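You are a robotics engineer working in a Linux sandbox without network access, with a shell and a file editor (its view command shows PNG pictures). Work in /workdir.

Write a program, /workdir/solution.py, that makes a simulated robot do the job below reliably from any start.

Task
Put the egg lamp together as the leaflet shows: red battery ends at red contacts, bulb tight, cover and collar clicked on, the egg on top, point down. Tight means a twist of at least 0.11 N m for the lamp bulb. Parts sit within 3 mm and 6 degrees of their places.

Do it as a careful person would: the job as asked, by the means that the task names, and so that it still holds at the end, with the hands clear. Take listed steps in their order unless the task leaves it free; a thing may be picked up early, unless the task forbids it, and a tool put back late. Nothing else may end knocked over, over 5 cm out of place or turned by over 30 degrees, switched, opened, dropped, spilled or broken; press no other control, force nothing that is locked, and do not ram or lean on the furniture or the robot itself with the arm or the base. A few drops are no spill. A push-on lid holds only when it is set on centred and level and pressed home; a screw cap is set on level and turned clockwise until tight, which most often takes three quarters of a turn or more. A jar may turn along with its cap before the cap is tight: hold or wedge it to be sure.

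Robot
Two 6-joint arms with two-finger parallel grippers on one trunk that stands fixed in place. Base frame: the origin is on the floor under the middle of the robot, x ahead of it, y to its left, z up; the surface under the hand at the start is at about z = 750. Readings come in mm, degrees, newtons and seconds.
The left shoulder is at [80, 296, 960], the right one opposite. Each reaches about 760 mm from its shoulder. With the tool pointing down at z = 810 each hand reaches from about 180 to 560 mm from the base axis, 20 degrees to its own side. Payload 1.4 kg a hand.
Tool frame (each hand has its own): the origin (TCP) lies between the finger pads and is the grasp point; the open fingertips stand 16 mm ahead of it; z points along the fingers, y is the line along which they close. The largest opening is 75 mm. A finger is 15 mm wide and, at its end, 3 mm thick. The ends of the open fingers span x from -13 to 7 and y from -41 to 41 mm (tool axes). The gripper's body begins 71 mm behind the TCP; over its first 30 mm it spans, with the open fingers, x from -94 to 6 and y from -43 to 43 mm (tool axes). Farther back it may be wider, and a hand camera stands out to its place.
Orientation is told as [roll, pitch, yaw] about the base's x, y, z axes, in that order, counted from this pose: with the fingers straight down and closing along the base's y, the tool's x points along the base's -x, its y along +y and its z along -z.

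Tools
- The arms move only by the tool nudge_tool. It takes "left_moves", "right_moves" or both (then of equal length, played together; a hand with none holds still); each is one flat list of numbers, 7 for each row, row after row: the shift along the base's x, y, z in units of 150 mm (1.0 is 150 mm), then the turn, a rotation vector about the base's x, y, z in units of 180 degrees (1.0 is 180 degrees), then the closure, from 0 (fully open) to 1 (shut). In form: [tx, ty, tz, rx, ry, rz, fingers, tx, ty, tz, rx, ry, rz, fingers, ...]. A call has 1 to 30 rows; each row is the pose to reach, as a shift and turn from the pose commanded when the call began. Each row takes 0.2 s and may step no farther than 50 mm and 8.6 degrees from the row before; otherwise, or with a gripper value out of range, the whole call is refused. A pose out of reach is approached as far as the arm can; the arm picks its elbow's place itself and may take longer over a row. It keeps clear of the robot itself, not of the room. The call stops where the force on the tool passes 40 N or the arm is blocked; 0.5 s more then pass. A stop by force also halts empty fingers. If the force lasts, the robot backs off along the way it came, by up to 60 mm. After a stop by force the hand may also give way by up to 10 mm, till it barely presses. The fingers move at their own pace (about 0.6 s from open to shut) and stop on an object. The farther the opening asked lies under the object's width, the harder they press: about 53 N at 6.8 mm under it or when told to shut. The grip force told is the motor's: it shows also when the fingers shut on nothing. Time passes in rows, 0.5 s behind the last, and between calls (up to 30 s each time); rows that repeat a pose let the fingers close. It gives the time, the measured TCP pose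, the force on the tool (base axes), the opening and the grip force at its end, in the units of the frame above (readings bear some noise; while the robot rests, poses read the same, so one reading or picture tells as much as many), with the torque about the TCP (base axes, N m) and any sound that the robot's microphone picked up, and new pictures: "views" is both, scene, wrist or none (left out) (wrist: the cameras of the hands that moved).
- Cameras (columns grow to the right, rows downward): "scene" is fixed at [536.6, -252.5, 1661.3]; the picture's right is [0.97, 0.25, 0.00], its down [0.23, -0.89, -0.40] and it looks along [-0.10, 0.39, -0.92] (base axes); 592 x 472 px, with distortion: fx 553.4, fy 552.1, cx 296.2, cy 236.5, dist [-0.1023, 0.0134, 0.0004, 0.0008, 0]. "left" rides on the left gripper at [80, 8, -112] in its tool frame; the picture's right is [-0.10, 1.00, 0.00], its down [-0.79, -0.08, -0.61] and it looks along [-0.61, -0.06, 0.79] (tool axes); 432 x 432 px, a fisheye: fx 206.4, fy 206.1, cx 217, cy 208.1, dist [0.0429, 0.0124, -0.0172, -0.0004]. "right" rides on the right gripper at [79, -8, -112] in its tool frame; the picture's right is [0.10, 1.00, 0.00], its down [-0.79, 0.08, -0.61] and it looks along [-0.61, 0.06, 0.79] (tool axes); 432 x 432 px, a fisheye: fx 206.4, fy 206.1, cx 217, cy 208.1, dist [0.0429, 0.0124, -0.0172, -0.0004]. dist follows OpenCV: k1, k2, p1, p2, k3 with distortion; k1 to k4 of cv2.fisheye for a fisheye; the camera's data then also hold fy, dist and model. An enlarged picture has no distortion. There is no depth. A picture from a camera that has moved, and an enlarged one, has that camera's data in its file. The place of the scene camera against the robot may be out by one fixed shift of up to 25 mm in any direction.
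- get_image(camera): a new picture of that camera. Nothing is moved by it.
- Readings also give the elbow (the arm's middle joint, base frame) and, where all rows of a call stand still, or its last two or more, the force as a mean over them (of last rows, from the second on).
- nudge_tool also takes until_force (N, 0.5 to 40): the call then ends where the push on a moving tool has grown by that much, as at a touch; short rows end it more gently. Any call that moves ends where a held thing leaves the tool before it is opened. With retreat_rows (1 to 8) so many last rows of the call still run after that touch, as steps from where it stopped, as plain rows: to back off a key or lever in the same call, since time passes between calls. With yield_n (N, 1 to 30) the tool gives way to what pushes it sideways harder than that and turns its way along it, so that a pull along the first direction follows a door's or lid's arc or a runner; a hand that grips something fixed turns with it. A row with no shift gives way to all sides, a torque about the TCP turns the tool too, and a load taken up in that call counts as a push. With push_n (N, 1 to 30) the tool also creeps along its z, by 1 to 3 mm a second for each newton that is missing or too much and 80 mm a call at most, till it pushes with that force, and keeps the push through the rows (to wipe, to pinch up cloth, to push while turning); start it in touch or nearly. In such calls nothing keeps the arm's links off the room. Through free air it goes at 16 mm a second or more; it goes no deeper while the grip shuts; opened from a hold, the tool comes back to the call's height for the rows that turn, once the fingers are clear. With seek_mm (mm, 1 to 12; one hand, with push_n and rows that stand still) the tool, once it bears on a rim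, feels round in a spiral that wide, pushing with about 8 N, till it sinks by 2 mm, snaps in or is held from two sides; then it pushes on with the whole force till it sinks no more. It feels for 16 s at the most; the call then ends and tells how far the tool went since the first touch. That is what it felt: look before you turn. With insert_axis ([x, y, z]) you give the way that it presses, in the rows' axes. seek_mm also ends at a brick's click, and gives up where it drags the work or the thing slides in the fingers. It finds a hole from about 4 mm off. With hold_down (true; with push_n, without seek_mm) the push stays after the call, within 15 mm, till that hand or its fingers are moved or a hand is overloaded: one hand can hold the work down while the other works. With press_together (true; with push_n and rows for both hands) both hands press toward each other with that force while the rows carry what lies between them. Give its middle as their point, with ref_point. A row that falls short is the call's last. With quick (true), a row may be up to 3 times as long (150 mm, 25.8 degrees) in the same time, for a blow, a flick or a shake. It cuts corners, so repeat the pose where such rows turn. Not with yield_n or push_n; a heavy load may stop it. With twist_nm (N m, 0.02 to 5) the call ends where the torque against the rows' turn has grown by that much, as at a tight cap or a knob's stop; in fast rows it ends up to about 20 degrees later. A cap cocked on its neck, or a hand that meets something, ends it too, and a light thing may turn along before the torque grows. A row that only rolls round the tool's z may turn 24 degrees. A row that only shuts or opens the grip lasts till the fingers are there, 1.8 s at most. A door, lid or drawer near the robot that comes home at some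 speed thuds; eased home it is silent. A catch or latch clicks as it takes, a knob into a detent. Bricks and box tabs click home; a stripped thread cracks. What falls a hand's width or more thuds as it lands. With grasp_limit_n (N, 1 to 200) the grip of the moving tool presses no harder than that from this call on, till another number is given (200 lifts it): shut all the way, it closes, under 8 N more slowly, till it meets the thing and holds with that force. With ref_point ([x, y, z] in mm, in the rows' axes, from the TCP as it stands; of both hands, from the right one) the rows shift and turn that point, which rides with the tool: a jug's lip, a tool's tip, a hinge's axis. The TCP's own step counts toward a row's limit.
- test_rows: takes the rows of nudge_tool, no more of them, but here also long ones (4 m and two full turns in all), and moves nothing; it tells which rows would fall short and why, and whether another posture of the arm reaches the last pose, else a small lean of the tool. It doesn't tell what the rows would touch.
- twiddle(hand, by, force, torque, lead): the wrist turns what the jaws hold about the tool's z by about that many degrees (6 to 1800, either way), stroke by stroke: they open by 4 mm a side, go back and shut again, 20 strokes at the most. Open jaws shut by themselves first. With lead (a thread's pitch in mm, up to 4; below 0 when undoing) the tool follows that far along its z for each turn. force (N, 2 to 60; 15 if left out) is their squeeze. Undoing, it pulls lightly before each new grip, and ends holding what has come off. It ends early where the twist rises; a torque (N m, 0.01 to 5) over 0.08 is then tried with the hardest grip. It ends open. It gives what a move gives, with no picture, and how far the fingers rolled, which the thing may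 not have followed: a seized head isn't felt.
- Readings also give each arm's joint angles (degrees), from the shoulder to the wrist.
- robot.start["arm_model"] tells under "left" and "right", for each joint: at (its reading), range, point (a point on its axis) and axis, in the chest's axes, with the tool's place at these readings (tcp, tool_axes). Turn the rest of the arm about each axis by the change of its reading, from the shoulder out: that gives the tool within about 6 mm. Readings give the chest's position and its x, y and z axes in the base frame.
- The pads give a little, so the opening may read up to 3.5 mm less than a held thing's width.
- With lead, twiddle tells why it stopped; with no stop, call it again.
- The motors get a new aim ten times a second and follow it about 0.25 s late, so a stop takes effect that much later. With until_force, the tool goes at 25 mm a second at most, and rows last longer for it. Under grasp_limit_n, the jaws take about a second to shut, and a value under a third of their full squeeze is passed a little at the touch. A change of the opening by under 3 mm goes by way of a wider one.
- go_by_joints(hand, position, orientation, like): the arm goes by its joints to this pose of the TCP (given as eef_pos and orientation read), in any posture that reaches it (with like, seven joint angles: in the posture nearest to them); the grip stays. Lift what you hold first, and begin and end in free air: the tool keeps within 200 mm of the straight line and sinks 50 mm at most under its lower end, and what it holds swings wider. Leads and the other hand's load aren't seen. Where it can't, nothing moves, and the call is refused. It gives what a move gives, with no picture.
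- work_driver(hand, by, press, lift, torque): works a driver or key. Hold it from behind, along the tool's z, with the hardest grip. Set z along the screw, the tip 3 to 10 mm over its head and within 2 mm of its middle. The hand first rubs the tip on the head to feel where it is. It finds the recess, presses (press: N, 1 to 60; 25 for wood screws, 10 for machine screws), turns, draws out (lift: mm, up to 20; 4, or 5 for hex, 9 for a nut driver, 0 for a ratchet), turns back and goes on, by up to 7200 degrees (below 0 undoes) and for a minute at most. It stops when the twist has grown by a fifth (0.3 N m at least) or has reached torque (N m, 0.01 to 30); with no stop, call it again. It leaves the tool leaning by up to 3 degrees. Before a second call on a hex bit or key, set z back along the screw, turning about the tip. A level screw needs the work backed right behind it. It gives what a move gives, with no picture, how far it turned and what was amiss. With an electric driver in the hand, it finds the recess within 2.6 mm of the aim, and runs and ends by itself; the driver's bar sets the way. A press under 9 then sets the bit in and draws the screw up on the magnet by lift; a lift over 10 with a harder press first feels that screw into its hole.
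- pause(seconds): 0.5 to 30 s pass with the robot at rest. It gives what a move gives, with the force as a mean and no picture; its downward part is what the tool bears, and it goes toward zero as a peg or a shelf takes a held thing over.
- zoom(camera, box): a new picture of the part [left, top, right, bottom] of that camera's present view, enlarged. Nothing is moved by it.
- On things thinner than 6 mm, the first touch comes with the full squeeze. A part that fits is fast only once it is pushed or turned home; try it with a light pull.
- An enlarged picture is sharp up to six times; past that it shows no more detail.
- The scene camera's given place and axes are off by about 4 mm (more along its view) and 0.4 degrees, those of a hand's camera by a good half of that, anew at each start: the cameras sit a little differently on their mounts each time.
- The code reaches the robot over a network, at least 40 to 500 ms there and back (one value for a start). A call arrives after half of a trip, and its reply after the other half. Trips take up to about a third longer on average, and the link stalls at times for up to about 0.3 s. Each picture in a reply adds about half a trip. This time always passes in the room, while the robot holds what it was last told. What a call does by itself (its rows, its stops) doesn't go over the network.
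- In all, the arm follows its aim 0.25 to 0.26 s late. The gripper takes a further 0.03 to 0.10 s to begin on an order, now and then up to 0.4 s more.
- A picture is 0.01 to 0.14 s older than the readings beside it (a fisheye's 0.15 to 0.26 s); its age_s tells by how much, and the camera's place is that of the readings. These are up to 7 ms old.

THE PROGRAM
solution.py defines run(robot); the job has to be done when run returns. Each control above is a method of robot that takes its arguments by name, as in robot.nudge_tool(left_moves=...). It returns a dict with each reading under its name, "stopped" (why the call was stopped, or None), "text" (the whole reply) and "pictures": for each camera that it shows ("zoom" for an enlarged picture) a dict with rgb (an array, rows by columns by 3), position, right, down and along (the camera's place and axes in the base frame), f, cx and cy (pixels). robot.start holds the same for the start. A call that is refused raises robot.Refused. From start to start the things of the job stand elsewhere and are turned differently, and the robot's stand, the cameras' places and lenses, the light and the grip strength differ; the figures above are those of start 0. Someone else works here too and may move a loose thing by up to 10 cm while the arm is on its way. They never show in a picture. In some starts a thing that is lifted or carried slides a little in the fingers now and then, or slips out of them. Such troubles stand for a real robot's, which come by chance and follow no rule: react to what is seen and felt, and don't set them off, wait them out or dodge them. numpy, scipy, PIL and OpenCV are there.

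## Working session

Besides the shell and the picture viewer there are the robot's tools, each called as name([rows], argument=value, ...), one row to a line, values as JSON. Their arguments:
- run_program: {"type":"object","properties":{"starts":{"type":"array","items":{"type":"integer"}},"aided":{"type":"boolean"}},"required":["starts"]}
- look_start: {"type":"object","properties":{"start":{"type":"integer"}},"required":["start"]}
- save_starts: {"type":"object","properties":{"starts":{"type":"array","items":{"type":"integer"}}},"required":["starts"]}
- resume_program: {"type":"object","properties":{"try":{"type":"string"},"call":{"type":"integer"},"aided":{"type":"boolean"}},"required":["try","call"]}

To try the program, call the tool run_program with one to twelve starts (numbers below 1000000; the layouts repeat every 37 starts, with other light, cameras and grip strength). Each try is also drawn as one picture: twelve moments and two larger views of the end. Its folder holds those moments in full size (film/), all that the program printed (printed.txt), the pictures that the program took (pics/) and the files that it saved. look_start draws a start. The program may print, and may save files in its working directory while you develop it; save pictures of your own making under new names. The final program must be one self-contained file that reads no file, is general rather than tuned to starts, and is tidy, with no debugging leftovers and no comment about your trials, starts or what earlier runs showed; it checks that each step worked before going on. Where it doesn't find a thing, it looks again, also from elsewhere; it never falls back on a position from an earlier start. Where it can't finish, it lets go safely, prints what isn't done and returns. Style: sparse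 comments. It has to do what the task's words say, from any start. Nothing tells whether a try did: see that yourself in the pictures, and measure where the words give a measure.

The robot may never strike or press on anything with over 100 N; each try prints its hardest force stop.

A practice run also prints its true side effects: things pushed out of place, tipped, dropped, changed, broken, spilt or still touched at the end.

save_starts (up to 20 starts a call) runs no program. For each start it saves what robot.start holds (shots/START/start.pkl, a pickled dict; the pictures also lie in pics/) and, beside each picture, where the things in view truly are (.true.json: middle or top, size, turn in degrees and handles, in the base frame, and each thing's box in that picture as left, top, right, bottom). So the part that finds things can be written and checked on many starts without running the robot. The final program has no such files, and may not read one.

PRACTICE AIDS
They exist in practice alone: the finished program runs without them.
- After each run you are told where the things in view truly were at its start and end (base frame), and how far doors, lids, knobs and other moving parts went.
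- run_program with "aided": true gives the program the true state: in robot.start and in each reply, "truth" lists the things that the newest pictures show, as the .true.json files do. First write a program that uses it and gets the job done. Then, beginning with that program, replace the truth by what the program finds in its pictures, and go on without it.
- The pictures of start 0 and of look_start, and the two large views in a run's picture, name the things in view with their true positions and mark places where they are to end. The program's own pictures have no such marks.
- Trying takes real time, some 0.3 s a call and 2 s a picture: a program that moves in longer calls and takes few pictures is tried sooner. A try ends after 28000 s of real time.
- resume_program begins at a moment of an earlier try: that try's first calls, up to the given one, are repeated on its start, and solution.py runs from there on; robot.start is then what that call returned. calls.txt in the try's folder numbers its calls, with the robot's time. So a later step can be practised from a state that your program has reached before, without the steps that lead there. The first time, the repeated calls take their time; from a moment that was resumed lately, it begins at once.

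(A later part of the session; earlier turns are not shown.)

```bash
cd /workdir && ls && wc -l src/* && cat mk.sh && cat src/a_kin.py src/b_cam.py src/c_shape.py src/d_parts.py
```

```text
__pycache__
c1.py
dev.py
ed.py
exp
g1.py
g10.py
g11.py
g2.py
g3.py
g4.py
g5.py
g6.py
g7.py
g8.py
g9.py
k0.py
k1.py
lg.sh
mk.sh
mont.py
pics
replay.py
runs
shots
show.py
solution.py
src
start0
t1.py
t2.py
t3.py
tab.py
tmp
track.py
tune.py
  144 src/a_kin.py
   69 src/b_cam.py
  202 src/c_shape.py
  118 src/d_parts.py
  213 src/e_fit.py
  231 src/f_world.py
  175 src/g_see.py
  138 src/h_plan.py
   95 src/i_survey.py
  142 src/j_hands.py
   85 src/k_base.py
  153 src/l_job.py
 1765 total
#!/bin/sh
# mk.sh [exp] [statefile] -> solution.py with harness ; mk.sh final -> clean
cd /workdir
if [ "$1" = final ]; then cat src/*.py > solution.py; else cat src/*.py exp/harness.py ${1:+exp/$1.py} > solution.py; fi
[ -n "$2" ] && python3 -c "import base64,zlib;print('STATE=',base64.b64encode(zlib.compress(open('$2','rb').read())))" >> solution.py
python3 -m py_compile solution.py
import math
from collections import namedtuple
from functools import lru_cache
from itertools import product

import cv2
import numpy as np
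from scipy import linalg, ndimage
from scipy.spatial import ConvexHull
from scipy.spatial.transform import Rotation

UP = np.array([0.0, 0.0, 1.0])
FINGERS_DOWN = np.diag([-1.0, 1.0, -1.0])


# ---------------------------------------------------------------- frames

def rot(vector):
    """Rotation matrix of a rotation vector in degrees."""
    return cv2.Rodrigues(np.radians(np.asarray(vector, float)))[0]


def rotvec(R):
    return Rotation.from_matrix(R).as_rotvec(degrees=True)


def rx(a):
    c, s = math.cos(math.radians(a)), math.sin(math.radians(a))
    return np.array([[1, 0, 0], [0, c, -s], [0, s, c]])


def ry(a):
    c, s = math.cos(math.radians(a)), math.sin(math.radians(a))
    return np.array([[c, 0, s], [0, 1, 0], [-s, 0, c]])


def rz(a):
    c, s = math.cos(math.radians(a)), math.sin(math.radians(a))
    return np.array([[c, -s, 0], [s, c, 0], [0, 0, 1]])


def pose(p=(0, 0, 0), R=None):
    T = np.eye(4)
    T[:3, 3] = p
    if R is not None:
        T[:3, :3] = R
    return T


def inv(T):
    return pose(-T[:3, :3].T @ T[:3, 3], T[:3, :3].T)


def apply(T, points):
    return np.asarray(points, float) @ T[:3, :3].T + T[:3, 3]


def shifted(T, by):
    return pose(T[:3, 3] + by, T[:3, :3])


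def unit(v):
    v = np.asarray(v, float)
    return v / (np.linalg.norm(v, axis=-1, keepdims=True) + 1e-12)


def norm(v):
    return float(np.linalg.norm(v))


def wrap(a, period=360.0):
    return (a + period / 2) % period - period / 2


def yaw_of(T):
    return math.degrees(math.atan2(T[1, 0], T[0, 0]))


def angle(a, b):
    return math.degrees(math.atan2(norm(np.cross(a, b)), float(np.dot(a, b))))


def swing(a, b):
    """The least rotation that takes direction a to direction b."""
    return rot(unit(np.cross(a, b)) * angle(a, b))


def between(A, B, t):
    turn = rotvec(B[:3, :3] @ A[:3, :3].T)
    return pose(A[:3, 3] + t * (B[:3, 3] - A[:3, 3]), rot(turn * t) @ A[:3, :3])


# ---------------------------------------------------------------- arm kinematics

SIDE = {"left": -1.0, "right": 1.0}
JOINT_MIN = np.array([-148.0, -88, 22, -88, 2, -118])
JOINT_MAX = np.array([173.0, 118, 175, 88, 178, 118])
UPPER_ARM = 264.0
FOREARM = np.array([245.0, 0, 60])
WRIST_DROP = 74.0
HAND = np.array([-44.0, 0, -166.3])


def shoulder(hand):
    return np.array([60.0, -300.0 * SIDE[hand], 960.0])


def chain(hand, q):
    """Points and axes of the six joints, and the tool's pose."""
    s = SIDE[hand]
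    p0 = shoulder(hand)
    R0 = rz(s * q[0])
    p1 = p0 + 20 * R0[:, 0]
    p2 = p1 + UPPER_ARM * (R0 @ ry(q[1]))[:, 2]
    p3 = p2 + R0 @ ry(q[1] + q[2] - 90) @ FOREARM
    R3 = R0 @ ry(q[1] + q[2] + q[3] - 180)
    p4 = p3 - WRIST_DROP * R3[:, 2]
    R5 = R3 @ rx(-s * (q[4] - 90)) @ rz(-s * q[5])
    axes = [s * UP, R0[:, 1], R0[:, 1], R0[:, 1], -s * R3[:, 0], -s * R5[:, 2]]
    return np.array([p0, p1, p2, p3, p4, p4]), np.array(axes), pose(p4 + R5 @ HAND, R5 @ FINGERS_DOWN)


def forward(hand, q):
    return chain(hand, q)[2]


def inverse(hand, T):
    """Elbow-up joint angles for a tool pose; beyond the arm's length the elbow is straight."""
    s = SIDE[hand]
    R5 = T[:3, :3] @ FINGERS_DOWN
    w = T[:3, 3] - R5 @ HAND - shoulder(hand)
    a0 = math.degrees(math.atan2(w[1], w[0]))
    M = rz(-a0) @ R5
    pitch = math.atan2(M[0, 2], M[2, 2])
    a4 = math.degrees(math.asin(max(-1.0, min(1.0, -M[1, 2]))))
    a5 = math.degrees(math.atan2(M[1, 0], M[1, 1]))
    r = math.hypot(w[0], w[1]) - 20 + WRIST_DROP * math.sin(pitch)
    z = w[2] + WRIST_DROP * math.cos(pitch)
    fore = norm(FOREARM)
    c = max(-1.0, min(1.0, (r * r + z * z - UPPER_ARM ** 2 - fore ** 2) / (2 * UPPER_ARM * fore)))
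    bend = math.acos(c)
    q1 = math.degrees(math.atan2(r, z) - math.atan2(fore * math.sin(bend), UPPER_ARM + fore * c))
    q2 = math.degrees(bend + math.atan2(FOREARM[2], FOREARM[0]))
    return np.array([s * a0, q1, q2, math.degrees(pitch) + 180 - q1 - q2, 90 - s * a4, -s * a5])


# ---------------------------------------------------------------- cameras

class View:
    """A picture with its lens model and the camera's pose T."""

    def __init__(self, picture):
        self.rgb = np.asarray(picture["rgb"], np.uint8)
        axes = np.array([picture["right"], picture["down"], picture["along"]], float).T
        u, _, vt = np.linalg.svd(axes)
        self.T = self.given = pose(picture["position"], u @ vt)
        self.f = np.array([picture["f"], picture.get("fy") or picture["f"]], float)
        self.c = np.array([picture["cx"], picture["cy"]], float)
        self.dist = None if picture.get("dist") is None else [float(k) for k in picture["dist"]]
        self.fisheye = picture.get("model") == "fisheye"
        self.size = np.array(self.rgb.shape[1::-1])
        self.screens, self.maps = [], {}

    def distort(self, a, b):
        if self.dist is None:
            return a, b
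        k1, k2, p1, p2, k3 = self.dist
        r2 = a * a + b * b
        g = 1 + r2 * (k1 + r2 * (k2 + r2 * k3))
        return a * g + 2 * p1 * a * b + p2 * (r2 + 2 * a * a), b * g + p1 * (r2 + 2 * b * b) + 2 * p2 * a * b

    def stretch(self, theta):
        k, t = self.dist, theta * theta
        return 1 + t * (k[0] + t * (k[1] + t * (k[2] + t * k[3])))

    def project(self, points):
        back = inv(self.T).astype(points.dtype)
        x, y, z = back[:3, :3] @ points.reshape(-1, 3).T + back[:3, 3:]
        if self.fisheye:
            r = np.sqrt(x * x + y * y) + 1e-6
            theta = np.minimum(np.arctan2(r, z), 1.45)
            gain = theta * self.stretch(theta) / r
            x, y = x * gain, y * gain
        else:
            z = np.maximum(z, 1.0)
            x, y = self.distort(np.clip(x / z, -3, 3), np.clip(y / z, -3, 3))
        (fx, fy), (cx, cy) = self.f.tolist(), self.c.tolist()
        return np.stack([x * fx + cx, y * fy + cy], -1).reshape(points.shape[:-1] + (2,))

    def rays(self, pixels):
        seen = (np.asarray(pixels, float) - self.c) / self.f
        if self.fisheye:
            r = np.linalg.norm(seen, axis=-1, keepdims=True) + 1e-9
            theta = np.minimum(r, 1.4)
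            for _ in range(6):
                theta = np.minimum(r / self.stretch(theta), 1.4)
            d = np.concatenate([seen / r * np.sin(theta), np.cos(theta)], -1)
        else:
            x = seen
            for _ in range(6):
                x = x + seen - np.stack(self.distort(x[..., 0], x[..., 1]), -1)
            d = unit(np.concatenate([x, np.ones_like(x[..., :1])], -1))
        return d @ self.T[:3, :3].T

    def scale(self, point):
        """Pixels per mm at a point."""
        return self.f[0] / norm(point - self.T[:3, 3])

    def inside(self, pixels, margin=2):
        ok = ((pixels >= margin) & (pixels <= self.size - 1 - margin)).all(-1)
        if self.fisheye:
            ok &= np.linalg.norm((pixels - self.c) / self.f, axis=-1) < 1.08
        return ok


# ---------------------------------------------------------------- solids and their outlines

def circle(r, z, step):
    a = np.linspace(0, 2 * np.pi, max(8, int(2 * np.pi * r / step)), endpoint=False)
    c, s = np.cos(a), np.sin(a)
    return np.c_[r * c, r * s, z + 0 * a], np.c_[-s, c, 0 * a]


def segment(a, b, step):
    a, b = np.asarray(a, float), np.asarray(b, float)
    n = max(1, int(norm(b - a) / step))
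    return a + (b - a) * ((np.arange(n) + 0.5) / n)[:, None], np.tile(unit(b - a), (n, 1))


def around(corners, pitch):
    sides = zip(corners, np.roll(corners, -1, 0))
    return np.concatenate([np.linspace(a, b, 1 + int(norm(b - a) / pitch), endpoint=False) for a, b in sides])


class Block:
    """A box whose edges are rounded by `bevel`."""

    def __init__(self, low, high, bevel=0.0, drawn=True):
        self.middle = (np.array(low) + np.array(high)) / 2.0
        self.half = abs(np.array(high) - np.array(low)) / 2.0
        self.bevel, self.drawn = bevel, drawn

    def skin(self):
        ticks = [np.linspace(-1, 1, 2 + int(h / 7)) for h in self.half]
        P = np.stack(np.meshgrid(*ticks), -1).reshape(-1, 3)
        return self.middle + self.half * P[abs(P).max(1) == 1]

    def distance(self, P):
        d = abs(P - self.middle) - self.half
        return np.linalg.norm(np.maximum(d, 0), axis=-1) + np.minimum(d.max(-1), 0)

    def hides(self, P, eye, margin):
        d = eye - P + 1e-9
        half = self.half + margin - (self.bevel if margin < 0 else 0)
        a, b = (self.middle - half - P) / d, (self.middle + half - P) / d
        near, far = np.minimum(a, b).max(-1), np.maximum(a, b).min(-1)
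        return (near < far) & (far > 0) & (near < 1)

    def edges(self, eye, step):
        if not self.drawn:
            return
        e = eye - self.middle
        for k in range(3):
            i, j = (k + 1) % 3, (k + 2) % 3
            for si, sj in ((1, 1), (1, -1), (-1, 1), (-1, -1)):
                faces = int(si * e[i] > self.half[i]) + int(sj * e[j] > self.half[j])
                if faces == 0 or (faces == 2 and self.bevel > 1.2):
                    continue
                out, along = np.zeros(3), np.zeros(3)
                out[i], out[j], along[k] = si, sj, self.half[k] - self.bevel
                core = out * (self.half - self.bevel)
                n = unit(np.cross(along, e - core)) if faces == 1 else unit(out)
                p = self.middle + core + self.bevel * n * np.sign(n @ out)
                if along[k] > 2.5:
                    yield segment(p - along, p + along, step)


class Hull:
    """A convex solid between two polygons, whose edges are not drawn."""

    def __init__(self, one_end, other_end, pitch):
        planes = np.unique(ConvexHull(one_end + other_end).equations.round(4), axis=0)
        self.ends, self.pitch = np.array([one_end, other_end], float), pitch
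        self.normals, self.offsets = planes[:, :3], planes[:, 3]

    def skin(self):
        slices = np.linspace(*self.ends, 2 + int(norm(self.ends[1, 0] - self.ends[0, 0]) / self.pitch))
        return np.concatenate([around(corners, self.pitch) for corners in slices])

    def distance(self, P):
        return (P @ self.normals.T + self.offsets).max(-1)

    def hides(self, P, eye, margin):
        rate = (eye - P) @ self.normals.T + 1e-9
        t = (margin - P @ self.normals.T - self.offsets) / rate
        return np.where(rate < 0, t, 0).max(-1) < np.where(rate > 0, t, 1).min(-1)

    def edges(self, eye, step):
        return ()


class Turned:
    """A solid of revolution about z, from a closed (r, z) outline, with circles drawn at `rings`."""

    CELL = 0.25

    def __init__(self, outline, rings=(), at=(0, 0, 0), drawn=True):
        self.outline = np.array(outline, float)
        self.rings, self.at, self.drawn = rings, np.array(at, float), drawn
        self.low = np.array([0.0, self.outline[:, 1].min() - 6])
        self.high = self.outline.max(0) + 6
        filled = np.zeros(((self.high - self.low) / self.CELL + 2).astype(int)[::-1], np.uint8)
        cv2.fillPoly(filled, [np.round((self.outline - self.low) / self.CELL).astype(np.int32)], 1)
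        outside, inside = ndimage.distance_transform_edt(1 - filled), ndimage.distance_transform_edt(filled)
        self.field = (outside - np.maximum(inside - 1, 0)) * self.CELL
        self.span = math.hypot(2 * self.high[0] - 12, self.high[1] - self.low[1] - 12)

    def skin(self):
        profile = around(self.outline, 10)
        return np.concatenate([circle(r, z, 8)[0] for r, z in profile[::1 + len(profile) // 40]]) + self.at

    def distance(self, P):
        P = P - self.at
        rz_ = np.stack([np.hypot(P[..., 0], P[..., 1]), P[..., 2]], -1)
        near = np.clip(rz_, self.low, self.high)
        i = np.round((near - self.low) / self.CELL).astype(int)
        return self.field[i[..., 1], i[..., 0]] + np.linalg.norm(rz_ - near, axis=-1)

    def hides(self, P, eye, margin):
        d = unit(eye - P)
        centre = self.at + UP * (self.low[1] + self.high[1]) / 2
        t = ((centre - P) * d).sum(-1)
        close = np.linalg.norm(P + d * np.maximum(t, 0)[:, None] - centre, axis=-1) < self.span / 2 + 3
        steps = np.maximum(t[close, None] + np.arange(-self.span / 2, self.span / 2, 1.5), 1.0)
        hidden = np.zeros(len(P), bool)
        hidden[close] = (self.distance(P[close, None] + d[close, None] * steps[..., None]) < margin).any(1)
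        return hidden

    def silhouette(self, eye, step):
        """Outline of the convex hull: the points where planes through the eye touch it."""
        e = eye - self.at
        look = unit(UP * self.outline[:, 1].mean() - e)
        a = unit(np.cross(look, [0.01, 0.02, 1.0]))
        b = np.cross(look, a)
        turn = np.linspace(0, 2 * np.pi, 120, endpoint=False)
        ring = np.c_[np.cos(turn), np.sin(turn), 0 * turn]
        P = (self.outline[:, 0, None, None] * ring + self.outline[:, 1, None, None] * UP).reshape(-1, 3)
        flat = np.c_[(P - e) @ a, (P - e) @ b] / ((P - e) @ look)[:, None] * norm(e)
        hull = cv2.convexHull(flat.astype(np.float32), returnPoints=False)[:, 0]
        hull = np.r_[hull, hull[0]]
        way = np.r_[0, np.cumsum(np.linalg.norm(np.diff(flat[hull], axis=0), axis=1))]
        at = np.linspace(0, way[-1], max(8, int(way[-1] / step)), endpoint=False)

        def along(values, s):
            return np.stack([np.interp(s % way[-1], way, v) for v in values[hull].T], -1)

        tangent = along(flat, at + 0.7) - along(flat, at - 0.7)
        return along(P, at) + self.at, unit(tangent @ np.array([a, b]))

    def edges(self, eye, step):
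        if not self.drawn:
            return
        rim = self.silhouette(eye, step)
        yield rim
        for r, z in self.rings:
            P, tangent = circle(r, z, step)
            P = P + self.at
            apart = np.linalg.norm(unit(P - eye)[:, None] - unit(rim[0] - eye), axis=-1).min(1)
            own = apart * norm(eye - self.at) > 0.55 * step
            yield P[own], tangent[own]


class Shape:
    """Solids and printed lines that move as one; `paints` are colours with points that show them."""

    def __init__(self, solids, lines=(), step=2.0, paints=()):
        self.solids, self.lines, self.step, self.paints = solids, lines, step, paints
        self.skin = np.concatenate([s.skin() for s in solids] or lines)
        self.bounds = Block(self.skin.min(0), self.skin.max(0))

    def distance(self, P):
        return np.min([s.distance(P) for s in self.solids], axis=0)

    def hides(self, P, eye, margin=-0.3):
        hidden = np.zeros(len(P), bool)
        for s in self.solids:
            hidden[~hidden] = s.hides(P[~hidden], eye, margin)
        return hidden

    def edges(self, eye, coarser=1.0):
        """Points and tangents of the edges that show from `eye`, in the shape's frame."""
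        step = self.step * coarser
        runs = [run for s in self.solids for run in s.edges(eye, step)]
        runs += [segment(a, b, step / 2) for a, b in self.lines]
        P, tangent = np.concatenate([r[0] for r in runs]), np.concatenate([r[1] for r in runs])
        shown = ~self.hides(P, eye)
        return P[shown], tangent[shown]


class Assembly:
    """Shapes, each with its pose, that are seen as one."""

    def __init__(self, members):
        self.members, self.paints = members, members[0][0].paints

    def edges(self, eye, coarser=1.0):
        runs = []
        for shape, T in self.members:
            P, tangent = shape.edges(apply(inv(T), eye), coarser)
            run = np.c_[apply(T, P), tangent @ T[:3, :3].T]
            for other, place in self.members:
                if place is not T:
                    run = run[~other.hides(apply(inv(place), run[:, :3]), apply(inv(place), eye))]
            runs.append(run)
        return np.hsplit(np.concatenate(runs), 2)


# ---------------------------------------------------------------- the things' shapes, in mm

TABLE = 750.0
BOARD_TOP = 8.0
EGG_RING = np.array([80.0, -100, 0])
PLATE = 28.0
SOCKET = np.array([42.0, 0, 0])
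BOSS_TOP = 47.0
BAY_X, BAY_Y = -42.0, 22.0


def ring(r, z):
    return circle(r, z, r)[0]


def base_shape():
    solids = [Block((-85, -57.5, 3), (85, 57.5, PLATE), 3.0),
              Turned([(7.5, PLATE), (23.5, PLATE), (23.5, 44), (21.5, BOSS_TOP), (9.4, BOSS_TOP), (7.5, 44)],
                     [(21.5, BOSS_TOP), (9.4, BOSS_TOP)], SOCKET)]
    lines = []
    for bay in (1, -1):
        y = bay * BAY_Y
        minus, plus = np.array([BAY_X + bay * 8.2, y + 4.2, PLATE]), np.array([BAY_X - bay * 7.9, y, PLATE])
        for end in (1, -1):
            solids.append(Block((BAY_X + end * 27, y - 7, PLATE), (BAY_X + end * 28.7, y + 7, 49.2), drawn=end != bay))
            x = BAY_X + end * 17
            solids.append(Block((x - 1.4, y - 13.7, PLATE), (x + 1.4, y + 13.7, PLATE + 1.8)))
            lines.append([minus + (-5, end * 2.65, 0), minus + (5, end * 2.65, 0)])
            lines.append([minus + (end * 5.3, -2, 0), minus + (end * 5.3, 2, 0)])
            for side in (1, -1):
                solids.append(Block((x - 1.4, y + side * 13.7, PLATE), (x + 1.4, y + side * 16.4, 44)))
                lines.append([plus + (side * 2, 1.07 + end * 1.4, 0), plus + (side * 5.5, 1.07 + end * 1.4, 0)])
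                lines.append([plus + (end * 1.4, side * 2, 0), plus + (end * 1.4, side * 5.5, 0)])
    return Shape(solids, lines, 3.0, [("teal", [(x, y, PLATE) for x in (-76, 0, 76) for y in (-49, 49)])])


def board_shape():
    solids = [Block((-125, -155, 0), (125, 155, BOARD_TOP), 0.6), Block((-125, 147.4, BOARD_TOP), (125, 155, 30), 0.6),
              Turned([(7, 8), (10.5, 8), (10.5, 20), (7, 20)], [(10.5, 20), (7, 20)], (5, -110, 0)),
              Turned([(14, 8), (20.5, 8), (20.5, 21), (17.5, 21), (14, 17)], [(20.5, 21), (17.5, 21)], EGG_RING)]
    for x in (-97, -63):
        for y in (-133.2, -102.8, -73.2, -42.8):
            solids.append(Block((x - 1.6, y - 1.2, BOARD_TOP), (x + 1.6, y + 1.2, 24), drawn=False))
    return Shape(solids, step=4.0, paints=[("wood", [(x, y, BOARD_TOP) for x in (-110, -37, 37, 110) for y in (-140, -70, 0, 70, 135)])])


def scale_shape():
    lines = [[(s * 85, -90, 16), (s * 85, 90, 16)] for s in (1, -1)] + [[(-65, s * 110, 16), (65, s * 110, 16)] for s in (1, -1)]
    return Shape([Block((-85, -110, 0), (85, 110, 16), drawn=False)], lines, 8.0, [("plain", ring(70, 18))])


def egg_shape():
    t = np.linspace(0, np.pi, 33)
    return Shape([Turned(np.c_[22.46 * np.sin(t) * (1 + 0.108 * np.cos(t)), 31 * np.cos(t)])], paints=[("plain", ring(15, 3))])


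def turns(step, period=360, lean=0, height=0.0):
    """A way to rest, as (rotation, height of the middle) for every heading."""
    return [(rz(a) @ ry(lean), height) for a in np.arange(0, period, step)]


def upright(height, lean=0):
    return turns(360, 360, lean, height)


Kind = namedtuple("Kind", "shape rests step lean", defaults=(5.0, 5.0))
KINDS = {
    "board": Kind(board_shape(), [turns(5)], 10.0, 0.02),
    "base": Kind(base_shape(), [turns(8)], 6.0, 0.02),
    "scale": Kind(scale_shape(), [turns(7.5, 180)], 8.0, 0.02),
    "battery": Kind(Shape([Turned([(0, -25), (12.3, -25), (13, -24.1), (13, 22.8), (0, 22.8)], [(12.3, -25), (13, 8), (13, 22.8)]),
                           Turned([(0, 22.8), (3, 22.8), (3, 25), (0, 25)], drawn=False)],
                          paints=[("red", ring(8, 17)), ("plain", ring(6, -9))]),
                    [turns(20, lean=90, height=15), upright(25) + upright(25, 180)], 4.0, 1.0),
    "cover": Kind(Shape([Block((-33.4, -43.5, -26), (33.4, 43.5, 7.3), 1.0), Block((-6, -21.5, 6), (6, 21.5, 26), 2.0)],
                        paints=[("plain", ring(28, 7))]),
                  [turns(15, 180, height=26)]),
    "collar": Kind(Shape([Turned([(28, -11), (28, 11), (18.1, 11), (12.5, 5), (12.5, 1), (24.3, 1), (24.3, -11)],
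                                 [(28, 11), (18.1, 11), (12.5, 5)])], paints=[("red", ring(23, 10))]),
                   [upright(11)]),
    "lens": Kind(Shape([Turned([(23.5, -11), (23.5, 11), (18.2, 11), (18.2, 0.5), (0, 0.5), (0, -11)],
                               [(23.5, 11), (18.2, 11), (18.2, 0.5)])], paints=[("brass", ring(21, 10))]),
                 [upright(11)], 4.0),
    "chimney": Kind(Shape([Turned([(27, -39), (27, 39), (25.5, 39), (24.3, 35), (24.3, 28), (19, 28), (19, 25), (24.5, 25), (24.5, -39)],
                                  [(27, 39), (19, 28)])]),
                    [upright(39), turns(15, lean=90, height=27)]),
    "egg": Kind(egg_shape(), [upright(31), turns(30, lean=76, height=22)]),
    "bulb": Kind(Shape([Turned([(0, -26.5), (5.6, -26.5), (6.5, -25), (6.5, -8.5), (0, -8.5)]),
                        Turned([(0, -8.5), (7.6, -8.5), (15, 1.5), (15, 16.5), (11, 23.5), (0, 26.5)])],
                       step=1.5, paints=[("plain", ring(8, 13))]),
                 [upright(26.5), turns(20, lean=80, height=14)], 4.0, 1.5),
}

FINGER = [(16, -7, 3.0), (-10.8, -28, 7.8), (-47, -66, 22.9), (-71, -90, 23.5)]


@lru_cache(None)
def hand_shape(width, whole=False):
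    """The gripper in the tool's frame; the whole hand also has its motor and camera, with room to spare."""
    solids = [Block((-94, -50, -120), (8, 50, -66))]
    for s in (1, -1):
        slices = [[(x, s * (width / 2 + y), z) for x, y in ((6, 0), (6, thick), (back / 2, 0.8 * thick), (back, 0.4 * thick), (back, 0))]
                  for z, back, thick in FINGER]
        solids += map(Hull, slices, slices[1:], (3, 9, 14))
    if whole:
        solids += [Block((-98, -54, -200), (10, 54, -62)), Block((10, -20, -145), (57, 20, -105)), Block((57, -34, -152), (116, 34, -93))]
    return Shape(solids)


def finger_edges(width):
    w, lines = width / 2, []
    for s in (1, -1):
        lines += [[(6, s * (w + 3.1), 15), (6, s * (w + 7.8), -10.8)], [(6, s * (w + 7.8), -10.8), (6, s * (w + 22.9), -47)],
                  [(5, s * w, 16), (-7, s * w, 16)], [(-7, s * w, 16), (-18, s * w, 0)]]
        lines += [[(6, s * (w + 0.2), 16), (6, s * (w + 2.3), 16)]] * 3
    return Shape([], lines)
```

```bash
cd /workdir && cat src/e_fit.py src/f_world.py
```

```text
# ---------------------------------------------------------------- fitting shapes to pictures

def sample(image, pixels):
    p = np.asarray(pixels, np.float32)
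    flat = p.reshape(-1, 2)
    pad = -len(flat) % 256
    grid = np.r_[flat, np.zeros((pad, 2), np.float32)].reshape(-1, 256, 2)
    out = cv2.remap(image, grid, None, cv2.INTER_LINEAR, borderMode=cv2.BORDER_REPLICATE)
    return out.reshape(len(flat) + pad, -1)[:len(flat)].reshape(p.shape[:-1] + image.shape[2:])


def kept(make):
    """Compute a map of a view only once."""
    def get(view, *args):
        if (make, args) not in view.maps:
            view.maps[make, args] = make(view, *args).astype(np.float32)
        return view.maps[make, args]
    return get


def opponents(rgb):
    r, g, b = rgb[..., 0], rgb[..., 1], rgb[..., 2]
    return np.stack([(r + g + b) / 3, 1.6 * (r - g), 1.6 * (g - b)], -1)


def ramp(x, low, high):
    return np.clip((x - low) / (high - low), 0, 1)


@kept
def smooth(view):
    return cv2.GaussianBlur(view.rgb.astype(np.float32), (0, 0), 0.7) + 10.0


@kept
def tones(view):
    """Log brightness, redness and yellowness; shadows barely change the last two."""
    return opponents(np.log(smooth(view)))


@kept
def open_part(view):
    """Where the picture shows the room and not the camera's own hand."""
    pixels = np.stack(np.meshgrid(*(np.arange(1.5, n, 4) for n in view.size)), -1)
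    far = view.T[:3, 3] + 1500 * view.rays(pixels.reshape(-1, 2))
    mask = showing(view, far, view.screens).reshape(pixels.shape[:2]).astype(np.uint8)
    return cv2.resize(cv2.erode(mask, None), tuple(view.size), interpolation=cv2.INTER_NEAREST)


@kept
def colour(view, name):
    a, b = tones(view)[..., 1] - 0.07, tones(view)[..., 2] - 0.18
    share = {"teal": lambda: ramp(-a, 0.12, 0.3),
             "red": lambda: ramp(a - b, 0.45, 0.8),
             "brass": lambda: ramp(b - a, 0.2, 0.4),
             "wood": lambda: ramp(np.minimum(a, b), 0.1, 0.2),
             "plain": lambda: 1 - ramp(np.hypot(a, b), 0.2, 0.4)}[name]()
    return np.dstack([share * open_part(view), open_part(view)])


@kept
def grain(view, blur):
    """Edge direction as a doubled angle, of length 0 to 1 by the edge's strength."""
    gx, gy = (cv2.Sobel(tones(view), cv2.CV_32F, i, 1 - i, scale=0.125) for i in (1, 0))
    xx, xy, yy = (gx * gx).sum(-1), (gx * gy).sum(-1), (gy * gy).sum(-1)
    field = np.dstack([xx - yy, 2 * xy]) * (open_part(view) / (xx + yy + 0.03 ** 2))[..., None]
    return np.dstack([cv2.GaussianBlur(field, (0, 0), blur), open_part(view)])


def showing(view, P, screens):
    """Which points lie in the picture and behind none of the screens (shape, pose)."""
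    ok = view.inside(view.project(P), 3) & ((P - view.T[:3, 3]) @ view.T[:3, 2] > 10)
    for shape, T in screens:
        local, eye = apply(inv(T), P), apply(inv(T), view.T[:3, 3])
        near = ok & shape.bounds.hides(local, eye, 1.0)
        if near.any():
            ok[near] = ~shape.hides(local[near], eye, 1.0)
    return ok


def outline(view, shape, T, screens=()):
    P, tangent = shape.edges(apply(inv(T), view.T[:3, 3]))
    ok = showing(view, apply(T, P), list(screens) + view.screens)
    return P[ok], tangent[ok]


def normals(view, T, P, tangent):
    u = view.project(apply(T, P))
    t = unit(view.project(apply(T, P + 0.2 * tangent)) - u)
    return u, np.stack([-t[..., 1], t[..., 0]], -1)


def edge_offsets(view, u, n, sigma):
    """For each point: how far along its normal the nearest clear edge lies, and how surely."""
    reach = math.ceil(2.5 * sigma + 2)
    d = np.arange(-reach, reach + 0.01, 0.5)
    t = np.c_[n[:, 1], -n[:, 0]]
    lines = u[:, None, None] + n[:, None, None] * d[:, None] + t[:, None, None] * np.array([-1.5, 0, 1.5])[:, None, None]
    values = sample(smooth(view), lines)
    values = opponents(values / values.mean((1, 2), keepdims=True))
    across = (np.gradient(values.mean(1), 0.5, axis=1) ** 2).sum(-1)
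    along = (((values[:, 2] - values[:, 0]) / 3) ** 2).sum(-1)
    g = ndimage.gaussian_filter1d(np.sqrt(np.maximum(across - 2 * along, 0)), 1.0, axis=1)
    before, here, after = g[:, :-2], g[:, 1:-1], g[:, 2:]
    peak = (here >= before) & (here > after)
    at = d[1:-1] + 0.25 * (after - before) / np.maximum(2 * here - before - after, 1e-9) * peak
    clear = here ** 2 / (here ** 2 + 0.02 ** 2) * peak * np.exp(-0.5 * (at / sigma) ** 2)
    best = np.argmax(clear * np.sqrt(here), axis=1)[:, None]
    return np.take_along_axis(at, best, 1)[:, 0], np.take_along_axis(clear, best, 1)[:, 0]


def spread(shift, turn, axes=np.eye(3)):
    """Covariance of a pose known within so many mm and degrees along the given axes."""
    sd = np.r_[np.broadcast_to(shift, 3), np.broadcast_to(turn, 3)].astype(float)
    A = np.kron(np.eye(2), axes)
    return A @ np.diag(sd ** 2) @ A.T


def difference(T, T0):
    return np.r_[T[:3, 3] - T0[:3, 3], rotvec(T[:3, :3] @ T0[:3, :3].T)]


def stepped(T, x):
    return pose(T[:3, 3] + x[:3], rot(x[3:]) @ T[:3, :3])


Fit = namedtuple("Fit", "score T information")


def refine(views, shape, T, doubt, slack, screens=(), expected=None):
    """Draw the shape's outline onto the pictures' edges, from about `slack` mm away."""
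    expected = T if expected is None else expected
    prior = np.linalg.inv(doubt)
    widest = min(14.0, max(2.0, slack * np.mean([v.scale(T[:3, 3]) for v in views])))
    for sigma in np.geomspace(widest, 1.0, 2 + int(2 * math.log(widest))):
        shown = [(v,) + outline(v, shape, T, screens) for v in views]
        for _ in range(3):
            H, pull, sure = np.zeros((6, 6)), np.zeros(6), []
            for view, P, tangent in (s for s in shown if len(s[1]) > 5):
                u, n = normals(view, T, P, tangent)
                offset, weight = edge_offsets(view, u, n, sigma)
                W = apply(T, P)
                J = ((view.project(W[:, None] + 0.1 * np.eye(3)) - u[:, None]) * n[:, None]).sum(-1) * 10
                J = np.c_[J, np.cross(W - T[:3, 3], J) * math.pi / 180]
                H += J.T @ (J * weight[:, None]) / 4
                pull += J.T @ (weight * offset) / 4
                sure.extend(weight)
            T = stepped(T, np.linalg.solve(H + prior, pull - prior @ difference(T, expected)))
    return Fit(float(np.sum(sure)) / max(len(sure), 30), T, H)


def paint_match(views, shape, R, places):
    """How well the shape's colours show, turned by R at each of the places."""
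    match = np.ones(len(places))
    for name, points in shape.paints:
        P = np.float32(np.asarray(points) @ R.T)[:, None] + np.float32(places)
        total = sum(sample(colour(v, name), v.project(P)).mean(0) for v in views)
        match = np.minimum(match, total[:, 0] / np.maximum(total[:, 1], 0.3))
    return match


def edge_match(views, shape, R, places, step):
    """How well the shape's outline meets edges, turned by R at each of the places."""
    total, seen = np.zeros((2, len(places)))
    tiles = np.floor((places[:, :2] - places[:, :2].min(0)) / 110) @ [1, 100]
    for view in views:
        if not view.inside(view.project(places[::7]), -40).any():
            continue
        field = grain(view, max(1, round(0.6 * step * view.scale(places.mean(0)))))
        for tile in np.unique(tiles):
            these = tiles == tile
            T = pose(places[these].mean(0), R)
            P, tangent = shape.edges(apply(inv(T), view.T[:3, 3]), 3.0)
            n = normals(view, T, P, tangent)[1]
            values = sample(field, view.project(np.float32(P @ R.T)[:, None] + np.float32(places[these])))
            total[these] += ((n[:, 0] ** 2 - n[:, 1] ** 2) @ values[..., 0] + 2 * n[:, 0] * n[:, 1] @ values[..., 1]) / len(P)
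            seen[these] += values[..., 2].mean(0)
    return total / (seen + 0.25 * len(views))


def likely_poses(views, shape, turns, places, step, count):
    """The best few poses among the places (x, y and the ground's z) and turns (rotation, height)."""
    paint = np.array([paint_match(views, shape, R, places + UP * height) for R, height in turns])
    scores = np.full(paint.shape, -1.0)
    for i, (R, height) in enumerate(turns):
        these = paint[i] >= max(0.6 * paint.max(), 0.1)
        if these.any():
            scores[i, these] = paint[i, these] * edge_match(views, shape, R, places[these] + UP * height, step)
    poses = []
    while len(poses) < count and scores.max() > 0:
        i, j = np.unravel_index(scores.argmax(), scores.shape)
        poses.append(pose(places[j] + UP * turns[i][1], turns[i][0]))
        alike = np.array([np.trace(R.T @ turns[i][0]) > 2.6 for R, _ in turns])
        scores[np.ix_(alike, np.linalg.norm(places - places[j], axis=1) < 2.5 * step)] = -1
    return poses


def best_fit(views, shape, guesses, doubt, slack, screens=(), expected=None, enough=0.75):
    best = Fit(0.0, None, None)
    for T in guesses:
        fit = refine(views, shape, T, doubt, slack, screens, expected)
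        best = fit if fit.score > best.score else best
        if best.score > enough:
            break
    return best


def lattice(middle, reach, step):
    g = np.arange(-math.ceil(reach / step), math.ceil(reach / step) + 1) * step
    P = np.stack(np.meshgrid(g, g, [0.0]), -1).reshape(-1, 3)
    return np.asarray(middle, float) + P[np.linalg.norm(P, axis=1) <= reach + 0.5 * step]


# ---------------------------------------------------------------- what is believed about things, cameras and arms

class Trouble(Exception):
    """A step went wrong in a way that another attempt may mend."""


def carry(point, pivot):
    """How a small shift and turn about `pivot` move a pose at `point`."""
    A = np.eye(6)
    A[:3, 3:] = np.cross(np.eye(3), point - pivot).T * math.pi / 180
    return A


class Belief:
    """One Kalman filter over the things' poses and the errors of the arms and the scene camera."""

    FIT_ERROR = spread(0.25, 0.2)

    def __init__(self):
        self.slots, self.P = {}, np.zeros((0, 0))

    def blend(self, slot, share, doubt):
        """Keep a share of what is known about a slot and add new doubt."""
        self.P[slot] *= share
        self.P[:, slot] *= share
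        self.P[slot, slot] += doubt

    def reset(self, member, doubt):
        if member not in self.slots:
            self.slots[member] = slice(len(self.P), len(self.P) + len(doubt))
            self.P = linalg.block_diag(self.P, doubt)
        self.blend(self.slots[member], 0.0, doubt)

    def relative(self, thing, eye):
        """How the state bears on the thing's pose as that eye sees it, and how unsure that pose is."""
        J = np.zeros((6, len(self.P)))
        J[:, self.slots[thing]] = np.eye(6)
        J[:, self.slots[eye]] = -eye.lever(thing.T[:3, 3])
        return J, J @ self.P @ J.T + self.FIT_ERROR

    def update(self, thing, eye, fit):
        J, doubt = self.relative(thing, eye)
        K = np.linalg.solve(doubt, J @ self.P).T
        self.P -= K @ (doubt - np.linalg.inv(np.linalg.inv(doubt) + fit.information)) @ K.T
        self.P = (self.P + self.P.T) / 2
        seen = inv(eye.camera()) @ fit.T
        for _ in range(3 if norm(difference(fit.T, thing.T)) > 5 else 1):
            step = K @ difference(eye.camera() @ seen, thing.T)
            for member, slot in self.slots.items():
                member.absorb(step[slot])


class Thing:
    def __init__(self, name):
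        self.name, self.kind, self.shape = name, KINDS[name], KINDS[name].shape
        self.T = None

    def absorb(self, step):
        if self.T is not None:
            self.T = stepped(self.T, step)

    def doubt(self, shift, turn):
        lean = min(self.kind.lean, turn)
        return spread((shift, shift, min(shift, 3 * self.kind.lean)), (lean, lean, turn))

    def skin(self):
        return apply(self.T, self.shape.skin)


class Eye:
    """A camera whose pictures are given the pose that it is believed to have."""

    def __init__(self, robot, name):
        self.robot, self.name = robot, name
        self.lens = View(robot.start["pictures"][name])

    def snap(self):
        return self.place(View(self.robot.get_image(camera=self.name)["pictures"][self.name]))

    def zoom(self, points):
        self.lens.T = self.camera()
        u = np.clip(self.lens.project(points), 0, self.lens.size)
        half = int(np.clip(np.ptp(u, axis=0).max() / 2 + 12, 38, 135))
        x, y = np.clip((u.min(0) + u.max(0)) / 2, half, self.lens.size - half).astype(int).tolist()
        reply = self.robot.zoom(camera=self.name, box=[x - half, y - half, x + half, y + half])
        return self.place(View(reply["pictures"]["zoom"]))


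class SceneCamera(Eye):
    def __init__(self, robot):
        super().__init__(robot, "scene")
        self.T = self.lens.T

    def camera(self):
        return self.T

    def absorb(self, step):
        self.T = stepped(self.T, step)

    def lever(self, point):
        return carry(point, self.T[:3, 3])

    def place(self, view):
        view.T = self.T
        return view


class Arm(Eye):
    """An arm driven by true tool poses; `errors` holds its joint offsets, its shift and its present play."""

    PLAY = spread(1.2, 0.25)
    UNKNOWN = linalg.block_diag(np.diag(np.array([2.0, 4, 5, 5, 3, 4, 25, 25, 25]) ** 2), PLAY)

    def __init__(self, robot, name):
        super().__init__(robot, name)
        self.errors = np.zeros(15)
        self.load, self.grip, self.grasp, self.opening = None, None, None, 75.0
        self.heard = ""
        self.note(robot.start)
        self.command = self.reading
        self.given_mount = inv(self.reading) @ self.lens.T
        self.mount = self.given_mount
        self.last_seen_from = self.T

    def note(self, reply):
        R = Rotation.from_euler("xyz", reply[self.name + "_orientation"], degrees=True).as_matrix()
        self.reading = pose(reply[self.name + "_eef_pos"], R @ FINGERS_DOWN)
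        self.width = reply[self.name + "_width"]
        self.heard += reply["text"].partition("heard:")[2].partition("\n")[0]
        return reply

    def true(self, reading):
        T = forward(self.name, inverse(self.name, reading) + self.errors[:6])
        return stepped(shifted(T, self.errors[6:9]), self.errors[9:])

    def joints_for(self, T):
        return inverse(self.name, shifted(stepped(T, -self.errors[9:]), -self.errors[6:9])) - self.errors[:6]

    def room(self, T):
        """Degrees left to the nearest joint limit or to a straight elbow."""
        q = self.joints_for(T)
        return min((q - JOINT_MIN).min(), (JOINT_MAX - q).min(), q[2] + self.errors[2] - JOINT_MIN[2])

    @property
    def T(self):
        return self.true(self.reading)

    @property
    def aim(self):
        return self.true(self.command)

    def camera(self):
        return self.T @ self.mount

    def absorb(self, step):
        self.errors += step

    def lever(self, point):
        points, axes, T = chain(self.name, inverse(self.name, self.reading) + self.errors[:6])
        point = point - self.errors[6:9]
        joints = np.c_[np.cross(axes, point - points) * math.pi / 180, axes].T
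        return np.c_[joints, np.eye(6)[:, :3], carry(point, T[:3, 3])]

    def place(self, view):
        self.reading = view.given @ inv(self.given_mount)
        view.T = self.camera()
        view.screens = [(hand_shape(round(self.width)), self.T)]
        if self.load:
            self.load.T = self.T @ self.grasp
        return view

    def reading_for(self, q):
        return forward(self.name, np.clip(q, JOINT_MIN - (2, 2, 5, 2, 2, 2), JOINT_MAX + 2))

    def play(self, readings, rest=0, may_stop=False, **options):
        """Send poses, as the motors are to read them, then `rest` rows that stand still."""
        todo = list(readings) + readings[-1:] * rest
        while todo:
            now, todo = todo[:30], todo[30:]
            rows = [np.r_[difference(T, self.command) / np.repeat([150, 180], 3), 1 - self.opening / 75] for T in now]
            reply = self.note(self.robot.nudge_tool(**{self.name + "_moves": np.ravel(rows).tolist()}, **options))
            self.command = self.reading if reply["stopped"] else now[-1]
            if reply["stopped"] and not may_stop:
                raise Trouble(reply["stopped"])
            if reply["stopped"]:
                break
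        return reply

    def slide(self, *way, step=8.0, **options):
        """Move the tool along straight lines, `step` mm to a row."""
        poses = [self.aim]
        for B in way:
            A = poses[-1]
            d = difference(B, A)
            n = 1 + int(max(norm(d[:3]) / step, norm(d[3:]) / min(0.6 * step, 7)))
            poses += [between(A, B, (i + 1) / n) for i in range(n)]
        return self.play([self.reading_for(self.joints_for(T)) for T in poses[1:]], **options)

    def swing(self, A, B, step):
        """Readings along the straight way in joint space between two tool poses, eased at both ends."""
        a, b = self.joints_for(A), self.joints_for(B)
        probes = [forward(self.name, q) for q in np.linspace(a, b, 7)]
        d = np.array([difference(Q, P) for P, Q in zip(probes, probes[1:])]) * 6
        n = max(np.linalg.norm(d[:, :3], axis=1).max() / step, np.linalg.norm(d[:, 3:], axis=1).max() / min(0.5 * step, 7.5))
        pace = np.convolve(np.ones(1 + int(n)), np.ones(1 if n < 0.3 else 3))
        return [self.reading_for(a + t * (b - a)) for t in np.cumsum(pace) / pace.sum()]

    def realign(self):
        """After a stop the commanded pose is not known well: in free air, set it anew."""
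        angles = Rotation.from_matrix(self.reading[:3, :3] @ FINGERS_DOWN).as_euler("xyz", degrees=True)
        self.command = self.reading
        try:
            self.note(self.robot.go_by_joints(hand=self.name, position=self.command[:3, 3].tolist(), orientation=angles.tolist(),
                                              like=np.insert(inverse(self.name, self.command), 2, 0).tolist()))
        except self.robot.Refused:
            pass

    def relax(self):
        """Take the strain out of the arm by aiming at where it is."""
        if norm(difference(self.command, self.reading)) > 2:
            self.play([between(self.command, self.reading, t) for t in (0.35, 0.7, 1.0)], 1)

    def open(self, width, rest=2):
        self.load, self.opening = None, min(width, 75.0)
        return self.play([self.command], rest)

    def close(self, force):
        self.opening = 0.0
        return self.play([self.command], 3, grasp_limit_n=force)
```

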